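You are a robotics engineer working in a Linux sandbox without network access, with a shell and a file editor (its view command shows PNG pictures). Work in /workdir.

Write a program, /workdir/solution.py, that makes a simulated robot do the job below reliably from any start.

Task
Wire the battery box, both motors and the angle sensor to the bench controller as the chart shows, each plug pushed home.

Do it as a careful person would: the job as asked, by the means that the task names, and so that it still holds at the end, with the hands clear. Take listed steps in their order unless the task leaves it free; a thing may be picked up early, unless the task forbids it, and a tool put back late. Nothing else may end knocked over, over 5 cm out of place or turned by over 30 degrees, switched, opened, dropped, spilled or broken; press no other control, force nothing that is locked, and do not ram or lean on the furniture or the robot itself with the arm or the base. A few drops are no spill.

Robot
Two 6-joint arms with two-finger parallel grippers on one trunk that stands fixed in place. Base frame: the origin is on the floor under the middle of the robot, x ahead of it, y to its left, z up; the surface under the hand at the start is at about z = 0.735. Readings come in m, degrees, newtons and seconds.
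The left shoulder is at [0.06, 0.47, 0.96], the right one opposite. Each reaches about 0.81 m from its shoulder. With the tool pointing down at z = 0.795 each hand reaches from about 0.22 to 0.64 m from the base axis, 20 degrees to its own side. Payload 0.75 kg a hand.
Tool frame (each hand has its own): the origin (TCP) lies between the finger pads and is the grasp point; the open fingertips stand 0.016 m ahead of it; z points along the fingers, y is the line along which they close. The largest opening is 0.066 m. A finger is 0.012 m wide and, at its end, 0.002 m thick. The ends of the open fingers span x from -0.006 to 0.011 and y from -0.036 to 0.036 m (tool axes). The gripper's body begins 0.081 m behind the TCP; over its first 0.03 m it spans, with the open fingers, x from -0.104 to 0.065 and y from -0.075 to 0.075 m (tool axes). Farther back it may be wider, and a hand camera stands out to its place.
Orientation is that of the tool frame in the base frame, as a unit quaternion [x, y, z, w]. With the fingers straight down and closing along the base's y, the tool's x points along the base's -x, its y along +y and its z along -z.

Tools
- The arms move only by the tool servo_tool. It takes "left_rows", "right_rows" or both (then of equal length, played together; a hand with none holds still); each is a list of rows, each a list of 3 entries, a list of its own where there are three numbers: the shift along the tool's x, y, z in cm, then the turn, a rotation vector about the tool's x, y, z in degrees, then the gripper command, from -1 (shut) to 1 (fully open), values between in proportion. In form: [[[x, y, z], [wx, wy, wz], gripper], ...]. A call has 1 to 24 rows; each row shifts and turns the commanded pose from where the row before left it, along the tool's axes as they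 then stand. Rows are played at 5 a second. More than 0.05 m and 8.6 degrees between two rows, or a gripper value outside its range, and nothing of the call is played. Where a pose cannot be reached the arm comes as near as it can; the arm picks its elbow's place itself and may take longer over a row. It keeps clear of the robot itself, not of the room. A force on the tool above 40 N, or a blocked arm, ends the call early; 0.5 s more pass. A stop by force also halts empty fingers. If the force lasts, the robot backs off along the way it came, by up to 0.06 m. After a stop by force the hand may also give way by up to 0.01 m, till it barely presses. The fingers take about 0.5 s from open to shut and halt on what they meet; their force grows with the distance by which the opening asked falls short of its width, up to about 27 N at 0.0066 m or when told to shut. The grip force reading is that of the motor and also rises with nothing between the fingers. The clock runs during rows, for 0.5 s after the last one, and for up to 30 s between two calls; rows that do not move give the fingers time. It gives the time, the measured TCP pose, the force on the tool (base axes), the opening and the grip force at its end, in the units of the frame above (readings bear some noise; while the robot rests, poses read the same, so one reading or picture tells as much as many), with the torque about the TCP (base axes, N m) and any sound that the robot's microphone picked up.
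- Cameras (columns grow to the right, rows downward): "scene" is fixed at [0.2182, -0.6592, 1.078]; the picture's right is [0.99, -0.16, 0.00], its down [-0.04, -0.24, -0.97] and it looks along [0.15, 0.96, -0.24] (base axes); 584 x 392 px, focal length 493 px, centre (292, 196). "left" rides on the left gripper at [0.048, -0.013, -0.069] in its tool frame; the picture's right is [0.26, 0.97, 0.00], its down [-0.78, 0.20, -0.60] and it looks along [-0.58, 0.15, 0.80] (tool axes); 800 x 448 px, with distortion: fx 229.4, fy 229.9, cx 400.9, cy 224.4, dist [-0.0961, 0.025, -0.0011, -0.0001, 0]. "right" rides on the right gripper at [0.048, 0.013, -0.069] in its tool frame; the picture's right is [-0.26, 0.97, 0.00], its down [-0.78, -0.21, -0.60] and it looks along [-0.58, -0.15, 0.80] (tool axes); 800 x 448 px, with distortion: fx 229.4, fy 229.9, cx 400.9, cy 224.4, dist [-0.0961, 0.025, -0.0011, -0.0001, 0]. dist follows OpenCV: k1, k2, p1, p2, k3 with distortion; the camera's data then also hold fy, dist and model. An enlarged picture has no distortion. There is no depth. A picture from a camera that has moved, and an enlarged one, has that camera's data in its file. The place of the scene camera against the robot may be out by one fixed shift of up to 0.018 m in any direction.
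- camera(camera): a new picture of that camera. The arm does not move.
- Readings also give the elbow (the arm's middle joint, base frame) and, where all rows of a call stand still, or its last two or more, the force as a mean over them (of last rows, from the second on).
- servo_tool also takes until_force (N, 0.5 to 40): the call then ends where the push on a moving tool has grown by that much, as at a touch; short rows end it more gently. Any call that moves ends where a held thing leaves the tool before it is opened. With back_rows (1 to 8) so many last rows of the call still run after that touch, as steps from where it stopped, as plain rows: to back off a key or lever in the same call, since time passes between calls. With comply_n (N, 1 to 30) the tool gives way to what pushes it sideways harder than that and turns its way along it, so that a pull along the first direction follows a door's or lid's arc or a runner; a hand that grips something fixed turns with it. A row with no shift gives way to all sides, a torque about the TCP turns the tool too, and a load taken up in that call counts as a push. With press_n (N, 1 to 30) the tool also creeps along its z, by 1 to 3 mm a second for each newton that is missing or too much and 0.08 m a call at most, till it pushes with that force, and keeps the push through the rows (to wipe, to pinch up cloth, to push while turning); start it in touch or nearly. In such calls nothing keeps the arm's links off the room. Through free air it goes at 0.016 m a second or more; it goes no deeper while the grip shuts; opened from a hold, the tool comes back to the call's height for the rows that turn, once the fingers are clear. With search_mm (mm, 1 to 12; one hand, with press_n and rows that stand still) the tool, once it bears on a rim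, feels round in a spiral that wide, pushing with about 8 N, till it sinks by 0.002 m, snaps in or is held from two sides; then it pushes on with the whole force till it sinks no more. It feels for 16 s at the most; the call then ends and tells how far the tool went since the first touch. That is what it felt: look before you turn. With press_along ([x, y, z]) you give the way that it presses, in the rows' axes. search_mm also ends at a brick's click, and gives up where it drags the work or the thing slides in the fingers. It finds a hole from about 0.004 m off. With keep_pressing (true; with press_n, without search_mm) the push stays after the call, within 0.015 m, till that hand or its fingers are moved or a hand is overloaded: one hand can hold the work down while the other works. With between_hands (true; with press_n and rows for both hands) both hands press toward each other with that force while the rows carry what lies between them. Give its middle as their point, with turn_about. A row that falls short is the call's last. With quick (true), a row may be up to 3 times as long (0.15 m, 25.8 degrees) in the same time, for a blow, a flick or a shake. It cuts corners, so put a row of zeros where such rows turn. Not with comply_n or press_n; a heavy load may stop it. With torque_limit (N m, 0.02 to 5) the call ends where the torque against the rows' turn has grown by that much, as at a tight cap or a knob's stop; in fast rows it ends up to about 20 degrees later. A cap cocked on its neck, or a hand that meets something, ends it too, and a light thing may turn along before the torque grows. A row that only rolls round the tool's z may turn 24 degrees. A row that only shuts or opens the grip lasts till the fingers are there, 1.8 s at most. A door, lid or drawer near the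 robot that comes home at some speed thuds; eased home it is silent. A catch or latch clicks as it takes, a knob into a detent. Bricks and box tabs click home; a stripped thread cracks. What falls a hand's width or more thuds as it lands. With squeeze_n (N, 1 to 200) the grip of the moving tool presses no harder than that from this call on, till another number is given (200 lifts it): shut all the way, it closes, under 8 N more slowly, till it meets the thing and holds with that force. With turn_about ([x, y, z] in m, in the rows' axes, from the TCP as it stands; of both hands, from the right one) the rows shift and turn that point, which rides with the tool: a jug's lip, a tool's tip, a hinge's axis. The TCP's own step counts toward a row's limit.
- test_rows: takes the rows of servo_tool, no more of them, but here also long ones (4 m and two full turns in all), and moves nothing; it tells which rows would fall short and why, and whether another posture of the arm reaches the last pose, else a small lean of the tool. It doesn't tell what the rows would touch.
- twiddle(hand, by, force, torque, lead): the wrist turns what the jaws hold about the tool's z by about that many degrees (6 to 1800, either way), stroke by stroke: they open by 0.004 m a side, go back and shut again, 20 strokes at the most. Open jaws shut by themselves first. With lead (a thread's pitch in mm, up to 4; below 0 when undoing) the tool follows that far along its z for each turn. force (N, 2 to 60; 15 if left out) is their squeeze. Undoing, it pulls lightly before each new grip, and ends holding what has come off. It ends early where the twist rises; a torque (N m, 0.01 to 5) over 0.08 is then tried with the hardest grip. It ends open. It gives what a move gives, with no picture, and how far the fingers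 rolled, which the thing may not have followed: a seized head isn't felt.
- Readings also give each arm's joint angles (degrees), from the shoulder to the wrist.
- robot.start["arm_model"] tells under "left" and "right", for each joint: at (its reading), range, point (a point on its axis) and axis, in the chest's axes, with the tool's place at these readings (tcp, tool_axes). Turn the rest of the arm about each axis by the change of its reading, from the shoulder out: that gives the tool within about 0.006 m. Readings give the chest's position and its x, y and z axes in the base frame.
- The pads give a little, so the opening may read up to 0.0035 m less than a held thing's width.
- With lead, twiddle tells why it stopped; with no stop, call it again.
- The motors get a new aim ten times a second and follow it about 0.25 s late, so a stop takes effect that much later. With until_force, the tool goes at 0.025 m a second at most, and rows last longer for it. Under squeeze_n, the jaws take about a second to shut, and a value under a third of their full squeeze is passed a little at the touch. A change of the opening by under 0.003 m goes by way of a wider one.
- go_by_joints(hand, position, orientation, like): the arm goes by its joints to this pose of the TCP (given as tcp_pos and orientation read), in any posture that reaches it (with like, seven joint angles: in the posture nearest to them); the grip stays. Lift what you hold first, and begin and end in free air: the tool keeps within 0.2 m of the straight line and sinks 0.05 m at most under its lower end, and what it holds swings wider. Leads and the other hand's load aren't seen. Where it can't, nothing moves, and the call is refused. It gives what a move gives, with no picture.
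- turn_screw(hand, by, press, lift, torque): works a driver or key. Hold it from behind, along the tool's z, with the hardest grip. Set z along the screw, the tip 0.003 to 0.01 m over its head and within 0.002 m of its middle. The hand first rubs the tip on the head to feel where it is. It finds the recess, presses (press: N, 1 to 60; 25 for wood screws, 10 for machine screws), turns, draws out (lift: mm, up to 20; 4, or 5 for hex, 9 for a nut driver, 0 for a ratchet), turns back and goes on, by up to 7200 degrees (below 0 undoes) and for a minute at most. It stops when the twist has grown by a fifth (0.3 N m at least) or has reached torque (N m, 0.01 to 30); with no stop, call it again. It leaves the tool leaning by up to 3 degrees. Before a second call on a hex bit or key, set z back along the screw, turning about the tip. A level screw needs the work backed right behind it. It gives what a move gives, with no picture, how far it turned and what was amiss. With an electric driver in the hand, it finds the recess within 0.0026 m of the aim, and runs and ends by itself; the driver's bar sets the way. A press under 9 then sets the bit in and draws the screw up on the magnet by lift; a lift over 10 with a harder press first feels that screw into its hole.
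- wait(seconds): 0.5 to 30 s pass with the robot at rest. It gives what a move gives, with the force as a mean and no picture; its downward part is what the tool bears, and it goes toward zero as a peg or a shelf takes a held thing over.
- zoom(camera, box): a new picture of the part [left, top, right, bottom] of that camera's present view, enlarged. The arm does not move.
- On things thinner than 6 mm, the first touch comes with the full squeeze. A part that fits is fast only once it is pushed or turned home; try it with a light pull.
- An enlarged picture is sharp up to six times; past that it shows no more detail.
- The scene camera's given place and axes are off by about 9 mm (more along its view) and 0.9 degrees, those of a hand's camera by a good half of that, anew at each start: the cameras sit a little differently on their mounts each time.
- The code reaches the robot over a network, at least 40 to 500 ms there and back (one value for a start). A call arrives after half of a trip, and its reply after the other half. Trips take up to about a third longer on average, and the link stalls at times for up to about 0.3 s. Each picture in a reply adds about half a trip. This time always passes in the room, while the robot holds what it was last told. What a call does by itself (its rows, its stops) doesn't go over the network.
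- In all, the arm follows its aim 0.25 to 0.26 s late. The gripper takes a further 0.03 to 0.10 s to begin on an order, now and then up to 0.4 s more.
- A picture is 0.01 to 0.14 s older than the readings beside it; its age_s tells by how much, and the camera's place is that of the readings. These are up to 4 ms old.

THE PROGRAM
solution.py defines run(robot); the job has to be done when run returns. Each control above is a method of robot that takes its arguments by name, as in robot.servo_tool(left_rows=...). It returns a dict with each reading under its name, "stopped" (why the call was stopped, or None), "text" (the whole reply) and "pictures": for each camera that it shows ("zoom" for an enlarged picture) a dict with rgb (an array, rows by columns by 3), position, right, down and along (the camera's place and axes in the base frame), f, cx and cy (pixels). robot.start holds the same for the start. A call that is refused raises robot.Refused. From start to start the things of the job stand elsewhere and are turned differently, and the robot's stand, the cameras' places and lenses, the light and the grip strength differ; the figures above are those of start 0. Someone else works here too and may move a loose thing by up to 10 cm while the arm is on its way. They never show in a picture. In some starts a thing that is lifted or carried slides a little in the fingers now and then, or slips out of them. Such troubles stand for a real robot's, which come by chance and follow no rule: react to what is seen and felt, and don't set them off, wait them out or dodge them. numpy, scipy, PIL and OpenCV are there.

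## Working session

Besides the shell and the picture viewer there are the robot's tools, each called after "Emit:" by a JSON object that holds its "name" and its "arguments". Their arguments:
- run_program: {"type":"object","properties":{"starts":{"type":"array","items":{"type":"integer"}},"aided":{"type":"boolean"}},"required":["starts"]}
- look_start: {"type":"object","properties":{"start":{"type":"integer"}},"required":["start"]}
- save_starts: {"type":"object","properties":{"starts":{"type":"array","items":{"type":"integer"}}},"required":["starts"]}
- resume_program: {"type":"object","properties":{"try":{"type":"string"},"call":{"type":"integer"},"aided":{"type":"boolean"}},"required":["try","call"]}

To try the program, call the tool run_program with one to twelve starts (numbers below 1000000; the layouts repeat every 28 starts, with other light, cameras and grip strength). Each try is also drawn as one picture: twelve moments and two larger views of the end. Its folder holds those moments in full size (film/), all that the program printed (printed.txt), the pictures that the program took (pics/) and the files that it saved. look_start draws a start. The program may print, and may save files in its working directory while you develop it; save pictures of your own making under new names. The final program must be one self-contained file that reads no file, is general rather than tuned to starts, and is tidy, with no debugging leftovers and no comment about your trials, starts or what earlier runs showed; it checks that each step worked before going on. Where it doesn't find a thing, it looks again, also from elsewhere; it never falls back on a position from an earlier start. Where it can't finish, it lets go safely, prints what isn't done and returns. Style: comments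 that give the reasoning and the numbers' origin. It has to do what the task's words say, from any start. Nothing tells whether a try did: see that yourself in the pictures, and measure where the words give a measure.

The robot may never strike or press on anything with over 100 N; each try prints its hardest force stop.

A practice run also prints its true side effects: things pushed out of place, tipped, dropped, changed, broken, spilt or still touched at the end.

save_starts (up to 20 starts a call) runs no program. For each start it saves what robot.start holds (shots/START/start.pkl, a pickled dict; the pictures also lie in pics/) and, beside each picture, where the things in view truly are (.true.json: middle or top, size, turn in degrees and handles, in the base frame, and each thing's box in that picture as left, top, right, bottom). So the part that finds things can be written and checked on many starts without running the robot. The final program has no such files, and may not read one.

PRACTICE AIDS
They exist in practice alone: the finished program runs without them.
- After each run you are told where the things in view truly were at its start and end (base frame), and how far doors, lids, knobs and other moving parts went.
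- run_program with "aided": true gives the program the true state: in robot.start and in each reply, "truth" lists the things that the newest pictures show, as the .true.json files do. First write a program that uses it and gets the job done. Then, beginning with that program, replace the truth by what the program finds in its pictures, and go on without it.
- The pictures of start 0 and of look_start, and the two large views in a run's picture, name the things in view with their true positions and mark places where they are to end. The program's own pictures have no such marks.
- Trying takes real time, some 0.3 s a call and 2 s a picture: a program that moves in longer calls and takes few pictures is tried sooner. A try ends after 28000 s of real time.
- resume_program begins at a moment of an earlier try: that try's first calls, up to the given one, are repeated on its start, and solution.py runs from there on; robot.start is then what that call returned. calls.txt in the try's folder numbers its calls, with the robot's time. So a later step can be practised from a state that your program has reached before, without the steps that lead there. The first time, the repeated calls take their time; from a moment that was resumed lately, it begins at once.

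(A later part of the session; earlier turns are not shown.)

```bash
cd /workdir; cat dev/p5_job.py
```

```text
# ---------------------------------------------------------------- the job

# A plug lies level on the table and goes level into its socket, so the tool's tilt is chosen once for both.
# Under 8 degrees the fingers would meet the device's front; over 40 the camera would meet the leads.
TILTS = np.arange(8, 41, 4) * DEG
ENOUGH_EASE = 6
PICK_OPENING = 0.030  # 7 mm on each side of the plug
RELEASE_OPENING = 0.025  # clears a neighbour 34 mm away
HELD_WIDTH = (0.0138, 0.0159)  # a plug is 16 mm wide, and the pads give by about 1 mm unless a cable is pinched too

# Places to look from: x, y to the arm's side, height over the table, tilt, turn toward the middle. From the first,
# the camera sees its whole half of the table past the fingertips, and the other arm is free to work.
LOOKOUTS = [(0.22, 0.22, 0.36, 22, 15), (0.3, 0.2, 0.3, 14, 10), (0.25, 0.3, 0.3, 14, 15), (0.34, 0.17, 0.34, 8, 0)]

# The map of the table: cells of 4 mm over all that a lead can reach. One picture does not show a cable's height;
# one that hangs from a socket may be anywhere up to 30 mm, so the map has a layer for each of three heights.
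CELLS = np.stack(np.meshgrid(np.arange(0.19, 0.58, 0.004), np.arange(-0.62, 0.66, 0.004), TABLE), -1).reshape(-1, 3)
LAYERS = np.array([4, 17, 29]) * MM


def grasp_pose(tilt):
    """The tool's pose in a plug's frame. The fingertips stay 5 mm over the table, so as not to pinch a cable."""
    R = leaning(tilt)
    tip = np.array([-7 + tilt / DEG / 10, 0, -2]) * MM
    return pose(R, tip - R @ finger_corner(0, 0, 0, True, False))


def between_fingers(T):
    """A plug's pose in the tool's frame once the fingers have centred it and turned it flat to their pads."""
    return pose(rot([0, np.arctan2(-T[2, 0], T[0, 0]), 0]), T[:3, 3] * [1, 0, 1])


def on_table(T):
    return flat((*T[:2, 3], TABLE + BODY[2]), heading_of(T))


def unrolled(T):
    """A plug's pose without its roll, which shutting fingers will take out."""
    return pose(rot([0, 0, heading_of(T)]) @ rot([0, -np.arcsin(T[2, 0]), 0]), T[:3, 3])


def partner(socket):
    return next(other for other in WIRING[COLOUR_OF[socket]] if other != socket)


def span(colour):
    """Where a lead's right and left socket lie along the row."""
    return sorted(SOCKETS[socket] * MM for socket in WIRING[colour])


def other_colours(colour):
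    return [other for other in WIRING if other != colour]


def distance(A, B):
    return np.linalg.norm(A[:3, 3] - B[:3, 3])


@dataclasses.dataclass
class Plan:
    ease: float
    arm: Arm
    tilt: float


class Job:
    def __init__(self, robot):
        self.arms = [Arm(robot, 'right'), Arm(robot, 'left')]
        self.row = None
        self.sightings = []  # of the row: arm, joint readings, the row's pose in the tool's frame
        self.home = set()  # sockets that have their plug
        self.flush = set()  # sockets whose plug has been seen to be home since a lead was last handled
        self.held = {}  # for an arm that holds a plug, its pose in the tool's frame
        self.plugs = {}  # for each colour, the poses of the loose plugs from right to left
        self.cables = {}  # for each colour and layer, the cells of the map that the lead takes up
        self.crossings = set()  # pairs of leads, the first of which passes under the second
        self.tries = []  # socket and plug's pose of each try to connect them
        self.halfway = None  # the socket whose plug has just been laid down for a new grip

    # ---- getting one's bearings

    def go_to_lookout(self, arm, number=0):
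        x, y, height, tilt, turn = LOOKOUTS[number % len(LOOKOUTS)]
        T = pose(rot([0, 0, -arm.outward * turn * DEG]) @ leaning(tilt * DEG), (x, arm.outward * y, TABLE + height))
        if distance(arm.T, T) > 0.025:
            if arm.T[2, 3] < TABLE + 0.12:
                arm.travel(shift(-0.03 * (arm.T[0, 3] > 0.3), 0, 0.05) @ arm.T)
            arm.opening = OPEN
            arm.travel(T)

    def find_mount(self, arm):
        """The camera sits some millimetres off its given place: find it from the dark fingers over the light table."""
        for x, y in ((0.25, 0.2), (0.22, 0.26), (0.3, 0.15), (0.2, 0.16)):
            arm.travel(pose(leaning(0), (x, arm.outward * y, TABLE + 0.2)))
            edges = finger_outline(arm.width)
            picture = arm.look(np.r_[edges[:, :3], corners(shift(z=0.016), [0.02, 0.04, 0])], fingers=())
            fit = locate(picture, lambda eye: edges, Guess(IDENTITY, spread(4, 0.3), IDENTITY), tries=48)
            if fit.share > 0.8:
                arm.mount = inv(fit.T) @ arm.mount
                return
        raise Trouble(f'the {arm.side} camera does not make out the fingers')

    def find_row(self, arm):
        """Find the devices, from where they were seen before or from the purple sensor at their end."""
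        for number in range(len(LOOKOUTS)):
            self.go_to_lookout(arm, number)
            picture = arm.look(corners(inv(arm.T) @ shift(0.52, arm.outward * 0.15, TABLE), [0.1, 0.33, 0.03]))
            guesses = [] if self.row is None else [self.row]
            for x, y, _ in thick_spots(picture, 'purple', arm.T, TABLE + 0.035, 8 * MM)[:3]:
                guesses.append(shift(x - 0.015, y - SOCKETS['angle sensor'] * MM, TABLE))
            for guess in guesses:
                fit = fit_row(picture, inv(arm.T) @ guess, spread(12, 3.5), tries=72)
                if fit.count > 150 and fit.share > 0.75:
                    self.learn(arm, fit.T)
                    return
        raise Trouble(f'the {arm.side} camera does not find the devices')

    def learn(self, arm, seen):
        """Fit the row's place on the table and the offsets of all joints to every sighting so far."""
        self.sightings.append((arm, arm.reading, seen))
        start = arm.T @ seen if self.row is None else self.row

        def unpack(x):
            return flat((x[0], x[1], TABLE), x[2]), dict(zip(self.arms, x[3:].reshape(2, 6)))

        def misses(x):
            # Play in the joints leaves about 2 mm and 0.6 degrees that no offset explains.
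            row, offsets = unpack(x)
            seen = [gap(a.kinematics(q + offsets[a])[0], row @ inv(T)) / spread(2, 0.6) for a, q, T in self.sightings]
            return np.concatenate(seen + [x[3:] / (1.5 * DEG)])

        x = least_squares(misses, np.r_[start[:2, 3], heading_of(start), np.zeros(12)], loss='soft_l1').x
        self.row, offsets = unpack(x)
        for a in self.arms:
            a.offsets = offsets[a]

    def seat(self, socket):
        return self.row @ seat_pose(socket)

    def open_sockets(self, colour):
        return sorted(set(WIRING[colour]) - self.home, key=SOCKETS.get)

    def room(self, T):
        """How far a pose lies before the devices' fronts."""
        return -apply(inv(self.row), T[:3, 3])[0]

    def across(self, T):
        """How far a pose lies to the left of the controller's middle."""
        return apply(inv(self.row), T[:3, 3])[1]

    def within_lead(self, T, socket):
        """Whether the plug for a socket can be taken to a pose without pulling at its other end. A lead is 0.42 m long."""
        return partner(socket) not in self.home or distance(T, self.seat(partner(socket))) < 0.3

    # ---- finding the leads

    def spots(self, picture, colour, tool, height=TABLE + BODY[2]):
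        """Where a picture shows something as thick as a plug before the devices, if it lies at that height."""
        seats = [corners(inv(tool) @ self.seat(socket), BODY + 6 * MM) for socket in WIRING[colour]]
        spots = thick_spots(picture.without(picture.paint(seats)), colour, tool, height, 4.5 * MM)
        # Other parts, some of them red, lie from half a metre to the left of the controller on.
        return [spot for spot in spots if (np.abs(apply(inv(self.row), spot)[:2] + [0.18, 0]) < [0.22, 0.5]).all()]

    def plug_near(self, picture, colour, tool, place, reach, least_share=0.6):
        """The pose of the plug that a picture shows near a place, or None."""
        for spot in sorted(self.spots(picture, colour, tool, place[2]), key=lambda spot: np.linalg.norm(spot - place))[:2]:
            if np.linalg.norm(spot - place) < reach:
                fit = find_plug(picture, colour, tool, spot)
                if fit.share > least_share and fit.count > 75 * least_share:
                    return tool @ fit.T
        return None

    def overview(self, arm, lookout):
        """A picture of the arm's half of the table, and the tool's pose, which the devices tell more truly than the joints."""
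        self.go_to_lookout(arm, lookout)
        far = arm.outward * (self.row[1, 3] + arm.outward * 0.44)
        picture = arm.look(corners(inv(arm.T) @ shift(0.4, arm.outward * (far - 0.03) / 2, TABLE), [0.16, (far + 0.03) / 2, 0]))
        for sigma, tries in ((spread(6, 1.5), 32), (spread(12, 3), 72)):
            fit = fit_row(picture, inv(arm.T) @ self.row, sigma, tries=tries)
            if fit.count > 80 and fit.share > 0.8:
                return arm, picture, self.row @ inv(fit.T)
        return arm, picture, arm.T

    def vacant(self, socket, views):
        """Whether the overviews show that a socket has lost its plug."""
        top = apply(self.seat(socket), np.array([(x, y, 7) for x in range(-10, 11, 4) for y in (-4, 0, 4)]) * MM)
        shares = [picture.shows(COLOUR_OF[socket], apply(inv(tool), top)).mean() for _, picture, tool in views
                  if picture.sees(picture.project(apply(inv(tool), top))).all()]
        return max(shares, default=1) < 0.3

    def survey(self, lookout):
        """Map the leads and find their loose plugs. From the further lookouts a poorer likeness will do."""
        views = [self.overview(arm, lookout) for arm in self.arms]
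        self.crossings = set().union(*(picture.crossings() for _, picture, _ in views))
        self.home -= {socket for socket in self.home if self.vacant(socket, views)}
        for colour in WIRING:
            self.cables[colour] = np.zeros((len(LAYERS), len(CELLS)), bool)
            for arm, picture, tool in views:
                for layer, height in zip(self.cables[colour], LAYERS if self.home & set(WIRING[colour]) else LAYERS[:1]):
                    layer |= picture.shows(colour, apply(inv(tool) @ shift(z=height), CELLS)) & (CELLS[:, 1] * arm.outward > -0.02)
            plugs = []
            spots = [(spot, arm, tool) for arm, picture, tool in views for spot in self.spots(picture, colour, tool)[:4]]
            for spot, arm, tool in sorted(spots, key=lambda s: s[0][1] * s[1].outward < 0):
                if len(plugs) < len(self.open_sockets(colour)) and all(np.linalg.norm(spot - plug[:3, 3]) > 0.022 for plug in plugs):
                    picture = arm.look(corners(inv(tool) @ shift(*spot), [0.035, 0.035, 0.01]))
                    plug = self.plug_near(picture, colour, tool, spot, 0.02, 0.6 if lookout < 2 else 0.4)
                    if plug is not None and all(distance(plug, other) > 0.014 for other in plugs):
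                        plugs.append(plug)
            self.plugs[colour] = sorted(plugs, key=lambda plug: plug[1, 3])
        for arm in self.arms:
            self.go_to_lookout(arm)

    def clutter(self, place, half, colours):
        """The share of a patch of table that these leads take up."""
        patch = (np.abs(apply(inv(on_table(place)), CELLS)[:, :2]) < half).all(1)
        return sum(self.cables[colour][:, patch].any(0).sum() for colour in colours) / max(1, patch.sum())

    def cable_path(self, colour, plug):
        """Poses along a plug's cable, 10 mm apart and heading toward the plug. Under other leads it is taken to run straight."""
        cells, path = CELLS[self.cables[colour][0]], [on_table(plug) @ shift(-0.02)]
        for _ in range(10):
            x, y, _ = apply(inv(path[-1]), cells).T
            behind = (np.abs(np.hypot(x, y) - 0.016) < 0.006) & (np.abs(y) < -0.8 * x)
            turn = np.arctan2(-y[behind].mean(), -x[behind].mean()) if behind.any() else 0
            path.append(path[-1] @ flat((0, 0, 0), turn) @ shift(-0.01))
        return path

    # ---- choosing plug, hand and tilt

    def tries_at(self, plug, colour):
        return sum(COLOUR_OF[socket] == colour and distance(plug, place) < 0.02 for socket, place in self.tries)

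    def barring(self, socket, plug):
        """How much the cable from a socket will be in the way of taking up a plug. It hangs in a bow 0.17 m deep,
        and over the first half of that it is high enough to get between the fingers."""
        inward = np.sign(SOCKETS[partner(socket)] - SOCKETS[socket])
        x, y, _ = apply(inv(self.row @ socket_pose(socket)), plug[:3, 3])
        return np.interp(-x, (0.07, 0.1, 0.16, 0.18), (2, 1, 1, 0)) * np.interp(abs(y - inward * 2.2 * x * x), (0.018, 0.035), (1, 0))

    def hindrance(self, plug, socket, pairs):
        """What speaks against putting this plug into this socket before the other pairs of plug and socket."""
        colour = COLOUR_OF[socket]
        right, left = span(colour)

        def inside(T):
            return right - 0.015 < self.across(T) < left + 0.015

        cost = 0.8 * (partner(socket) not in self.home)  # a lead that is begun is best finished
        for other, goal in pairs:
            if COLOUR_OF[goal] != colour:
                cost += sum(self.barring(end, other) for end in self.open_sockets(colour))
                # A lead with just one end in this bow would stay linked with it, if that end were then carried out.
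                cost += 3 * (inside(other) and not inside(self.seat(goal)) and not all(map(inside, self.plugs[COLOUR_OF[goal]])))
            elif other is not plug:
                crossed = (self.across(other) - SOCKETS[socket] * MM) * (SOCKETS[partner(socket)] - SOCKETS[socket]) < 0
                cost += 1.5 * self.barring(socket, other) + 1.5 * crossed  # the lead would be laid across itself
        # A loose lead that lies on top would be dragged along, so it goes first.
        loose = [other for other in other_colours(colour) if self.plugs[other]]
        cost += 0.9 * any((colour, other) in self.crossings for other in loose) + min(0.7, 5 * self.clutter(plug, [0.016, 0.014], loose))
        return cost + 0.7 * self.tries_at(plug, colour) + 0.2 * sum(socket == tried for tried, _ in self.tries)

    def clearance(self, T, opening):
        """The distance from the fingers to the devices' fronts."""
        points = apply(inv(self.row) @ T, finger_points(opening))
        return -np.max(points[:, 0], where=points[:, 2] < 0.058, initial=-1)

    def ease(self, arm, plug, tilt):
        """How easily a hand holds a plug at that pose, and lifts it from there, with its fingers clear of the devices."""
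        T = unrolled(plug) @ grasp_pose(tilt)
        if self.clearance(T, RELEASE_OPENING) < 1.5 * MM:
            return -90
        return min(arm.ease(T), arm.ease(shift(-0.015, 0, 0.05) @ T))

    def plan(self, *places):
        """The best hand and tilt to hold a plug at each of these poses; a moderate tilt sees the most."""
< truncated lines 276-401 >
...t_opening(0)
            if arm.width > MM or arm.force[2] > 6:
                break
        if arm.width > 6.5 * MM:
            raise Trouble(f'the fingers shut to {arm.width / MM:.1f} mm, which is not the width of the {colour} cable')
        return spot

    def tug(self, plug, socket):
        """Draw a plug that the fingers cannot get at into the open by its cable."""
        colour = COLOUR_OF[socket]
        options = [(distance(plug, spot), spot, self.plan(spot)) for spot in self.cable_path(colour, plug)[2:]
                   if self.room(spot) > 0.04 and self.clutter(spot, [0.008, 0.008], [colour]) > 0.15]
        options = [option for option in options if option[2].ease > 0]
        if not options:
            raise Trouble(f'the {colour} cable cannot be got at')
        length, spot, plan = min(options, key=lambda o: o[0] + self.clutter(o[1], [0.014, 0.022], other_colours(colour)))
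        arm, grasp = plan.arm, grasp_pose(plan.tilt)

        def suits(place):
            # A cable can only pull: the hand has to end farther from where the plug lies than it began.
            end = place @ shift(-length)
            return self.ease(arm, end, plan.tilt) if 0.035 < distance(plug, end) - length < 0.12 else 0

        end = self.free_place(plug, socket, suits) @ shift(-length)
        spot = self.grip_cable(arm, colour, spot, grasp)
        # The fingertips pass 35 mm over the table, above the cables that hang from the sockets.
        arm.move(shift(z=0.03) @ spot @ grasp, shift(z=0.03) @ end @ grasp, end @ grasp, stride=0.012)
        self.let_go(arm)

    def sight(self, arm, socket, row, sigma, half, tolerance):
        """Fit both the held plug, which may have slid, and the socket before it. Gives the row in the tool's frame."""
        colour, seen, held = COLOUR_OF[socket], inv(arm.T) @ row, self.held[arm]
        near, plug = np.sign(arm.mount[1, 3]), None
        # Where the fingers hide too much near the socket, the devices farther along the row help to fix its place.
        for half in (half, 0.18):
            picture = arm.look(np.r_[corners(seen @ socket_pose(socket), [0, half, 0.025]), corners(held, BODY)], fingers=[near])
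            plug = plug or fit_plug(picture, colour, held, spread(np.array([2, 0.4, 2]), np.array([0.8, 4, 0.8])))
            if plug.count < 35:
                raise Trouble(f'the {colour} plug is not seen in the fingers')
            self.held[arm] = plug.T
            nose = NOSE[colour] / 2
            picture = picture.without(picture.paint([corners(plug.T, BODY), corners(plug.T @ shift(BODY[0] + nose), [nose, 0.006, 0.004])]))
            fit = fit_row(picture.without_fingers(arm.width, [-near]), seen, sigma, socket)
            if fit.share > 0.6 and fit.count > 40 and doubt(picture, fit, socket_pose(socket)[:3, 3])[1:].max() < tolerance:
                return fit.T
        return None

    def insert(self, arm, socket):
        row, colour = self.row, COLOUR_OF[socket]
        nose = NOSE[colour]

        def tool(depth, y=0.0, z=0.0):
            """The tool's pose that puts the tip of the plug's nose at that place in the socket's frame."""
            return row @ seat_pose(socket) @ shift(depth - nose, y, z) @ inv(self.held[arm])

        def tip():
            return apply(inv(row @ socket_pose(socket)) @ arm.T @ self.held[arm], [BODY[0] + nose, 0, 0])

        # The camera sits to one side and sees the socket through the gap between the fingers only from that side.
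        aside = np.clip(arm.mount[1, 3], -0.018, 0.018)
        arm.travel(tool(-0.045, 0.8 * aside, 0.035), stride=0.025)
        for y, z in ((0.8 * aside, 0.004), (1.3 * aside, -0.004), (0.3 * aside, 0.012)):
            arm.move(tool(-0.035, y, z), stride=0.015)
            seen = self.sight(arm, socket, row, spread(6, 2.5), 0.12, MM)
            if seen is not None:
                break
        else:
            raise Trouble(f'socket {socket} is not seen')
        self.learn(arm, seen)
        row = arm.T @ seen

        # The nose's chamfer finds the socket from 2.5 mm off. Height is the least sure, so further tries vary it.
        lifts, face = itertools.cycle(np.array([0, 0, 1.5, -1.5]) * MM), None
        for number in range(7):
            if arm.ease(tool(nose)) < -8 or self.clearance(self.row @ inv(row) @ tool(nose), 2 * BODY[1]) < 0:
                raise Trouble(f'the {colour} plug has slid too far in the fingers')
            stand = (-0.013, 0.4 * aside, -0.002)
            arm.settle(tool(*stand), 2 * MM, 2)
            seen = self.sight(arm, socket, row, spread(2, 1), 0.05, (0.6 + 0.3 * number) * MM if face is None else np.inf)
            if seen is None:
                continue
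            row = arm.T @ seen
            forward, middle = row[:3, 0], (row @ socket_pose(socket))[:3, 3]
            if face is not None:
                # A picture tells the socket's direction well and its distance poorly; that is known from the touch.
                ray = middle - apply(arm.T, arm.mount[:3, 3])
                row = shift(*(ray * ((face - middle) @ forward) / (ray @ forward))) @ row
            if (np.abs(gap(arm.T, tool(*stand))) > spread(6, 5)).any():
                continue
            lift = next(lifts)
            for depth in np.array([-11, -8, -5, -2]) * MM:
                arm.press(tool(depth, z=lift), tool(depth + 2 * MM, z=lift), 0 * forward, rows=1)
            if np.linalg.norm(tip()[1:] - [0, lift]) < 2 * MM or tip()[0] < -4 * MM:
                for depth, force in ((3 * MM, 2), (6 * MM, 4), (7 * MM, 5)):
                    if tip()[0] < 4 * MM:
                        arm.press(tool(depth, z=lift), tool(depth + 2 * MM, z=lift), force * forward)
                if tip()[0] < 3 * MM:
                    face = apply(row @ socket_pose(socket), tip())
                elif self.push_home(arm, socket, tool(nose), forward):
                    return
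            arm.move(tool(min(0, tip()[0]) - 0.008, *tip()[1:]), stride=0.005)
        raise Trouble(f'the {colour} plug does not go into socket {socket}')

    def push_home(self, arm, socket, T, forward, forces=(5, 8, 11, 14, 17)):
        """Push ever harder till the plug snaps in, at about 8 N, try it with a light pull, and let go if it holds."""
        self.home.add(socket)
        beyond = shift(*(2 * MM * forward)) @ T
        snapped = any('snap' in arm.press(T, beyond, force * forward) for force in forces)
        arm.press(T, beyond, 8 * forward)
        depth = (arm.T[:3, 3] - T[:3, 3]) @ forward
        T = shift(*(depth * forward)) @ T
        arm.press(T, T, -4 * forward)
        arm.press(T, T, 1e-3 * forward)
        if (snapped or depth > -2.5 * MM) and (arm.T[:3, 3] - T[:3, 3]) @ forward > -2 * MM:
            self.let_go(arm)
            return True
        self.home.remove(socket)
        return False

    def retire(self, arm):
        """Let go safely of whatever is held and go back up to the lookout."""
        for _ in range(4):
            try:
                plug = arm.T @ self.held[arm] if arm in self.held and arm.width > BODY[1] else None
                if plug is not None and all(distance(plug, self.seat(socket)) > 0.015 for socket in self.home):
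                    arm.move(shift(min(0, self.room(plug) - 0.1)) @ arm.T, stride=0.01)
                    self.lay_down(arm, on_table(arm.T @ self.held[arm]))
                elif arm.opening == 0 or arm.T[2, 3] < TABLE + 0.06:
                    self.let_go(arm)
                self.go_to_lookout(arm)
                return
            except Trouble as trouble:
                print(f'While drawing back, {trouble}.')
                self.held.pop(arm, None)

    # ---- checking the work

    def seated_plug(self, arm, socket, tilt):
        """Look closely at a socket. Gives the poses of the row and of the plug in the socket, or None."""
        grasp = self.seat(socket) @ grasp_pose(tilt)
        for x, y in ((-0.005, 0), (-0.025, 0.012)):
            arm.travel(shift(x, y, 0.045) @ grasp)
            picture = arm.look(corners(inv(arm.T) @ self.seat(socket), [0.03, 0.09, 0.03]))
            row = fit_row(picture, inv(arm.T) @ self.row, spread(6, 2.5))
            play = spread(np.array([4, 0.4, 0.4]), np.array([2, 3, 3]))
            plug = fit_plug(picture, COLOUR_OF[socket], row.T @ seat_pose(socket), play, pivot=BODY[0])
            if min(row.share, plug.share) > 0.6 and min(row.count, plug.count) > 45:
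                return arm.T @ row.T, arm.T @ plug.T
        return None

    def check(self, socket):
        """See whether a socket has its plug, and push that again if a cable has levered it out or askew."""
        plan = self.plan(self.seat(socket))
        arm, grasp = plan.arm, grasp_pose(plan.tilt)
        for other in self.arms:
            if other is not arm:
                self.go_to_lookout(other)
        if distance(arm.T, self.seat(socket)) > 0.25:
            arm.travel(shift(-0.02, 0, 0.09) @ self.seat(socket) @ grasp)
        for pushes in range(3):
            seen = self.seated_plug(arm, socket, plan.tilt)
            if seen is None:
                self.home.discard(socket)
                return
            self.home.add(socket)
            row, plug = seen
            # The fits are good to half a millimetre and three degrees; a plug just pushed has more benefit of that doubt.
            depth, *_, turn = gap(IDENTITY, inv(row @ socket_pose(socket)) @ plug @ shift(BODY[0]))
            if -depth < (0.8 + 0.4 * pushes) * MM and abs(turn) < (4.5 + 2 * pushes) * DEG:
                self.flush.add(socket)
                return
            if pushes < 2:
                arm.set_opening(RELEASE_OPENING)
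                self.grip(arm, COLOUR_OF[socket], plug, grasp)
                if not self.push_home(arm, socket, row @ seat_pose(socket) @ inv(self.held[arm]), row[:3, 0], (5, 8, 11, 14)):
                    raise Trouble(f'the plug does not stay in socket {socket}')
                arm.set_opening(OPEN)

    # ---- the whole

    def relay_place(self, plug, socket):
        """Where to lay down a plug that no hand can take to its socket in one grip."""
        def suits(place):
            ease = self.plan(place, plug).ease
            turned = [place @ flat((0, 0, 0), turn) for turn in (-15 * DEG, 15 * DEG)]
            return min(ease, ENOUGH_EASE + self.spare(turned, socket)) if ease > 0 else 0

        return self.free_place(plug, socket, suits)

    def place_beside(self, arm, socket, tilt):
        """Where to lay down a plug that has come up with another cable between the fingers. That springs back when the
        plug is set down beside it; taken farther, or away from the devices, it would pull on its own plugs."""
        plug = on_table(arm.T @ self.held[arm])

        def suits(place):
            near = 0.035 < distance(plug, place) < 0.075 and self.room(place) < max(0.11, self.room(plug))
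            return self.ease(arm, place, tilt) if near else 0

        return self.free_place(plug, socket, suits)

    def connect(self, plug, socket):
        """Put a plug into its socket, or else bring it where that can be done next. Tries at one place take turns in method."""
        colour, turn = COLOUR_OF[socket], self.tries_at(plug, COLOUR_OF[socket]) % 3
        self.tries.append((socket, plug))
        self.flush.clear()
        self.halfway = None
        if turn == 2 or self.plan(plug).ease <= 0:
            self.tug(plug, socket)
            return
        place = self.relay_place(plug, socket) if self.spare([plug], socket) < 0 else None
        plan = self.plan(self.seat(socket) if place is None else place, plug)
        seen, covered = self.hover(plan.arm, colour, plug, plan.tilt)
        if covered and turn == 0:
            self.go_to_lookout(plan.arm)
            self.tug(seen, socket)
            return
        self.grip(plan.arm, colour, seen, grasp_pose(plan.tilt))
        if not self.lift(plan.arm, colour):
            place = self.place_beside(plan.arm, socket, plan.tilt)
        elif self.leaves_bow(colour, plug, self.seat(socket) if place is None else place):
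            self.raise_clear(plan.arm, socket)
        if place is None:
            self.insert(plan.arm, socket)
        else:
            self.lay_down(plan.arm, place)
            self.halfway = socket

    def next_plug(self):
        """The loose plug that is best taken next, and its socket; the left end of a lead goes to the left socket."""
        pairs = []
        for colour, plugs in self.plugs.items():
            sockets = self.open_sockets(colour)
            pairs += zip(plugs, sockets) if len(plugs) == len(sockets) else itertools.product(plugs, sockets)

        def cost(plug, socket):
            # A plug that was laid down halfway goes on first; a lead with a plug unseen waits, as its ends cannot be told apart.
            unseen = len(self.open_sockets(COLOUR_OF[socket])) - len(self.plugs[COLOUR_OF[socket]])
            effort = distance(plug, self.seat(socket)) + 0.3 * (self.spare([plug], socket) < 0)
            return self.hindrance(plug, socket, pairs) + effort + 1.5 * unseen - 3 * (socket == self.halfway)

        return min(pairs, default=None, key=lambda pair: cost(*pair))

    def wire(self):
        """Connect one plug a round; when no loose one is left, look at each socket. Ends when rounds bring nothing more."""
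        for arm in sorted(self.arms, key=lambda arm: -arm.outward * arm.T[1, 3]):
            self.find_mount(arm)
        for arm in self.arms:
            self.find_row(arm)
        lookout, most, patience = 0, 0, 12
        while len(self.flush) < len(COLOUR_OF) and patience:
            try:
                option = None
                if len(self.home) < len(COLOUR_OF):
                    self.survey(lookout)
                    option = self.next_plug()
                if option is None:
                    for socket in sorted(set(COLOUR_OF) - self.flush, key=SOCKETS.get):
                        self.check(socket)
                    lookout += 1
                else:
                    self.connect(*option)
                    lookout = 0
            except Trouble as trouble:
                print(f'Trying again: {trouble}.')
                lookout += 1
            for arm in self.arms:
                self.retire(arm)
            most, patience = (len(self.home), 12) if len(self.home) > most else (most, patience - 1)


def run(robot):
    job = Job(robot)
    try:
        job.wire()
    except Trouble as trouble:
        print(f'Giving up: {trouble}.')
    for socket, colour in COLOUR_OF.items():
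        if socket not in job.flush:
            state = 'is in, but was not seen to be home' if socket in job.home else 'is not in'
            print(f'Not done: the {colour} plug for socket {socket} {state}.')
    if len(job.flush) == len(COLOUR_OF):
        print('All eight plugs are home.')
```

```bash
cd /workdir; sed -n 272,405p dev/p5_job.py
```

```text
        return min(arm.ease(T), arm.ease(shift(-0.015, 0, 0.05) @ T))

    def plan(self, *places):
        """The best hand and tilt to hold a plug at each of these poses; a moderate tilt sees the most."""
        best, best_value = Plan(-90, self.arms[0], TILTS[0]), -np.inf
        for tilt, arm in itertools.product(sorted(TILTS, key=lambda tilt: abs(tilt - 20 * DEG)), self.arms):
            ease, cost = np.inf, 0.25 * abs(tilt / DEG - 20)
            for place in places:
                if min(ease, 20) - cost > best_value:
                    ease = min(ease, self.ease(arm, place, tilt))
            if min(ease, 20) - cost > best_value:
                best, best_value = Plan(ease, arm, tilt), min(ease, 20) - cost
        return best

    def spare(self, plugs, socket):
        """By how much the ease of taking a plug from any of these poses straight to its socket exceeds what will do."""
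        seat = self.seat(socket)
        return min(self.plan(seat, plug).ease for plug in plugs) - min(ENOUGH_EASE, self.plan(seat).ease - 1)

    def free_place(self, plug, socket, suits):
        """A bare place nearby for a plug. Suits tells how well a place does otherwise: not at all at 0, fully at 10."""
        # The bent cable turns a plug away from its other end by 30 degrees or so: it is laid down that way.
        heading = 30 * DEG * np.sign(SOCKETS[socket] - SOCKETS[partner(socket)])
        places = [flat((x, y, TABLE + BODY[2]), heading) for x in np.arange(self.row[0, 3] - 0.1, 0.26, -0.025)
                  for y in plug[1, 3] + np.arange(-0.3, 0.31, 0.02)]
        places = [place for place in places if self.within_lead(place, socket)]
        costs = [60 * self.clutter(place, [0.035, 0.025], other_colours(COLOUR_OF[socket])) + 30 * distance(plug, place) for place in places]
        best, best_value = None, -np.inf
        for cost, place in sorted(zip(costs, places), key=lambda pair: pair[0]):
            if 10 - cost < best_value:
                break
            value = min(suits(place), 10)
            if value > 0 and value - cost > best_value:
                best, best_value = place, value - cost
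        if best is None:
            raise Trouble(f'there is no place to lay the {COLOUR_OF[socket]} plug down')
        return best

    # ---- handling a plug

    def hover(self, arm, colour, plug, tilt):
        """Bring the open hand over a plug. Gives the plug's pose as seen from there, and whether a lead lies across it."""
        grasp = unrolled(plug) @ grasp_pose(tilt)
        arm.opening = PICK_OPENING
        arm.travel(shift(-0.02, 0, 0.09) @ grasp, shift(z=0.045) @ grasp)
        picture = arm.look(corners(inv(arm.T) @ shift(*plug[:3, 3]), [0.035, 0.035, 0.01]))
        fit = fit_plug(picture, colour, inv(arm.T) @ plug, spread(5, 4))
        seen = arm.T @ fit.T if fit.share > 0.85 and fit.count > 60 else self.plug_near(picture, colour, arm.T, plug[:3, 3], 0.035)
        if seen is None or abs(gap(plug, seen)[5]) > 25 * DEG:
            raise Trouble(f'the {colour} plug does not lie where it was seen')
        return seen, picture.covered(colour, inv(arm.T) @ seen) > 0.1

    def grip(self, arm, colour, plug, grasp):
        """Lower the open fingers around a plug, take a last look, and shut them."""
        arm.settle(shift(z=0.02) @ unrolled(plug) @ grasp, 2.5 * MM, 3)
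        arm.settle(shift(z=0.003) @ unrolled(plug) @ grasp, 2 * MM, 2)
        seen = inv(arm.T) @ plug
        picture = arm.look(corners(seen, [0.028, 0.014, 0.01]))
        fit = fit_plug(picture, colour, seen, spread(1.5, 1.5))
        if fit.share < 0.7:
            # The fingers may have pushed it, or the cable that it rested on.
            fit = max(fit, fit_plug(picture, colour, seen, spread(3, 7)), key=lambda fit: fit.score)
        if fit.share < 0.5 or fit.count < 35 or abs(fit.T[1, 3]) > (arm.width - 2 * BODY[1]) / 2 + 2 * MM:
            raise Trouble(f'the {colour} plug is not seen between the fingers')
        plug = unrolled(arm.T @ fit.T)
        arm.settle(plug @ grasp, 1.3 * MM, 3)
        held = between_fingers(inv(arm.T) @ plug)
        arm.set_opening(0)
        if not HELD_WIDTH[0] < arm.width < HELD_WIDTH[1]:
            raise Trouble(f'the fingers shut to {arm.width / MM:.1f} mm, which is not the width of the {colour} plug')
        self.held[arm] = held

    def lift(self, arm, colour):
        """Lift the held plug off the table. Tells whether it has come up alone."""
        plug = arm.T @ self.held[arm]
        # Lifted from under a seated plug it would lever that out, so there it is first drawn back over the table.
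        if self.room(plug) < 0.1 and any(abs(self.seat(socket)[1, 3] - plug[1, 3]) < 0.04 for socket in self.home):
            arm.move(shift(self.room(plug) - 0.1, 0, 0.004) @ arm.T, stride=0.012)
        arm.move(shift(-0.015, 0, 0.05) @ arm.T, stride=0.02)
        return arm.look(corners(self.held[arm], BODY + 10 * MM)).covered(colour, self.held[arm]) < 0.1

    def leaves_bow(self, colour, plug, goal):
        """Whether a plug on its way to a goal passes over a lead that is plugged in, from a place within that lead's bow."""
        start, end = self.across(plug), self.across(goal)
        spans = [span(other) for other in other_colours(colour) if self.home & set(WIRING[other])]
        return any(right - 0.025 < start < left + 0.025 and min(start, end) < leg < max(start, end)
                   for right, left in spans for leg in (right, left))

    def raise_clear(self, arm, socket):
        """Raise the held plug till its cable has slipped out from under the other leads. It goes forward and nose up,
        so that they slide off its stiff end, and the pull runs along it and does not turn it in the fingers."""
        plug = arm.T @ self.held[arm]
        forward = np.clip(self.room(plug) - 0.03, 0, 0.08)
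        for height, pitch in itertools.product((0.16, 0.12, 0.08), (30, 20, 10, 0)):
            steep = plug @ pose(rot([0, -pitch * DEG, 0])) @ inv(self.held[arm])
            way = [shift(forward / 2, 0, 0.02) @ steep, shift(forward, 0, height) @ steep]
            if min(map(arm.ease, way)) > 0 and self.within_lead(way[-1], socket):
                arm.move(*way, stride=0.025)
                return

    def lay_down(self, arm, place):
        T = place @ inv(self.held[arm])
        arm.travel(shift(z=0.045) @ T, stride=0.025)
        arm.move(shift(z=0.012) @ T, stride=0.015)
        arm.move(T, stride=0.008)
        self.let_go(arm)

    def let_go(self, arm):
        self.held.pop(arm, None)
        arm.set_opening(max(RELEASE_OPENING, arm.width + 5 * MM))
        arm.move(shift(z=0.02) @ arm.T @ shift(z=-0.03), stride=0.015)

    def grip_cable(self, arm, colour, spot, grasp):
        """Take hold of a cable that lies near a spot. Gives the spot where it was found."""
        arm.opening = RELEASE_OPENING
        arm.travel(shift(z=0.09) @ spot @ grasp, shift(z=0.035) @ spot @ grasp)
        patch = np.stack(np.meshgrid(np.arange(-14, 7), np.arange(-30, 31), -4.5), -1).reshape(-1, 3) * MM
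        points = apply(inv(arm.T) @ spot, patch)
        cable = patch[arm.look(points).shows(colour, points)]
        if len(cable) < 40:
            raise Trouble(f'the {colour} cable does not lie where it was seen')
        cable = cable[np.abs(cable[:, 1] - min(cable[:, 1], key=abs)) < 0.016]
        slope, offset = np.polyfit(cable[:, 0], cable[:, 1], 1)
        spot = spot @ flat((0, offset, 0), np.clip(slope, -0.5, 0.5))
        arm.settle(shift(z=0.012) @ spot @ grasp, 2.5 * MM, 3)
        # The cable is under 5 mm thick, so the tips go down to the table, and lower if they find nothing and bear no load.
        for depth in (5 * MM, 9 * MM):
            arm.set_opening(RELEASE_OPENING)
            arm.move(shift(z=-depth) @ spot @ grasp, stride=0.008)
            arm.set_opening(0)
            if arm.width > MM or arm.force[2] > 6:
                break
        if arm.width > 6.5 * MM:
            raise Trouble(f'the fingers shut to {arm.width / MM:.1f} mm, which is not the width of the {colour} cable')
```

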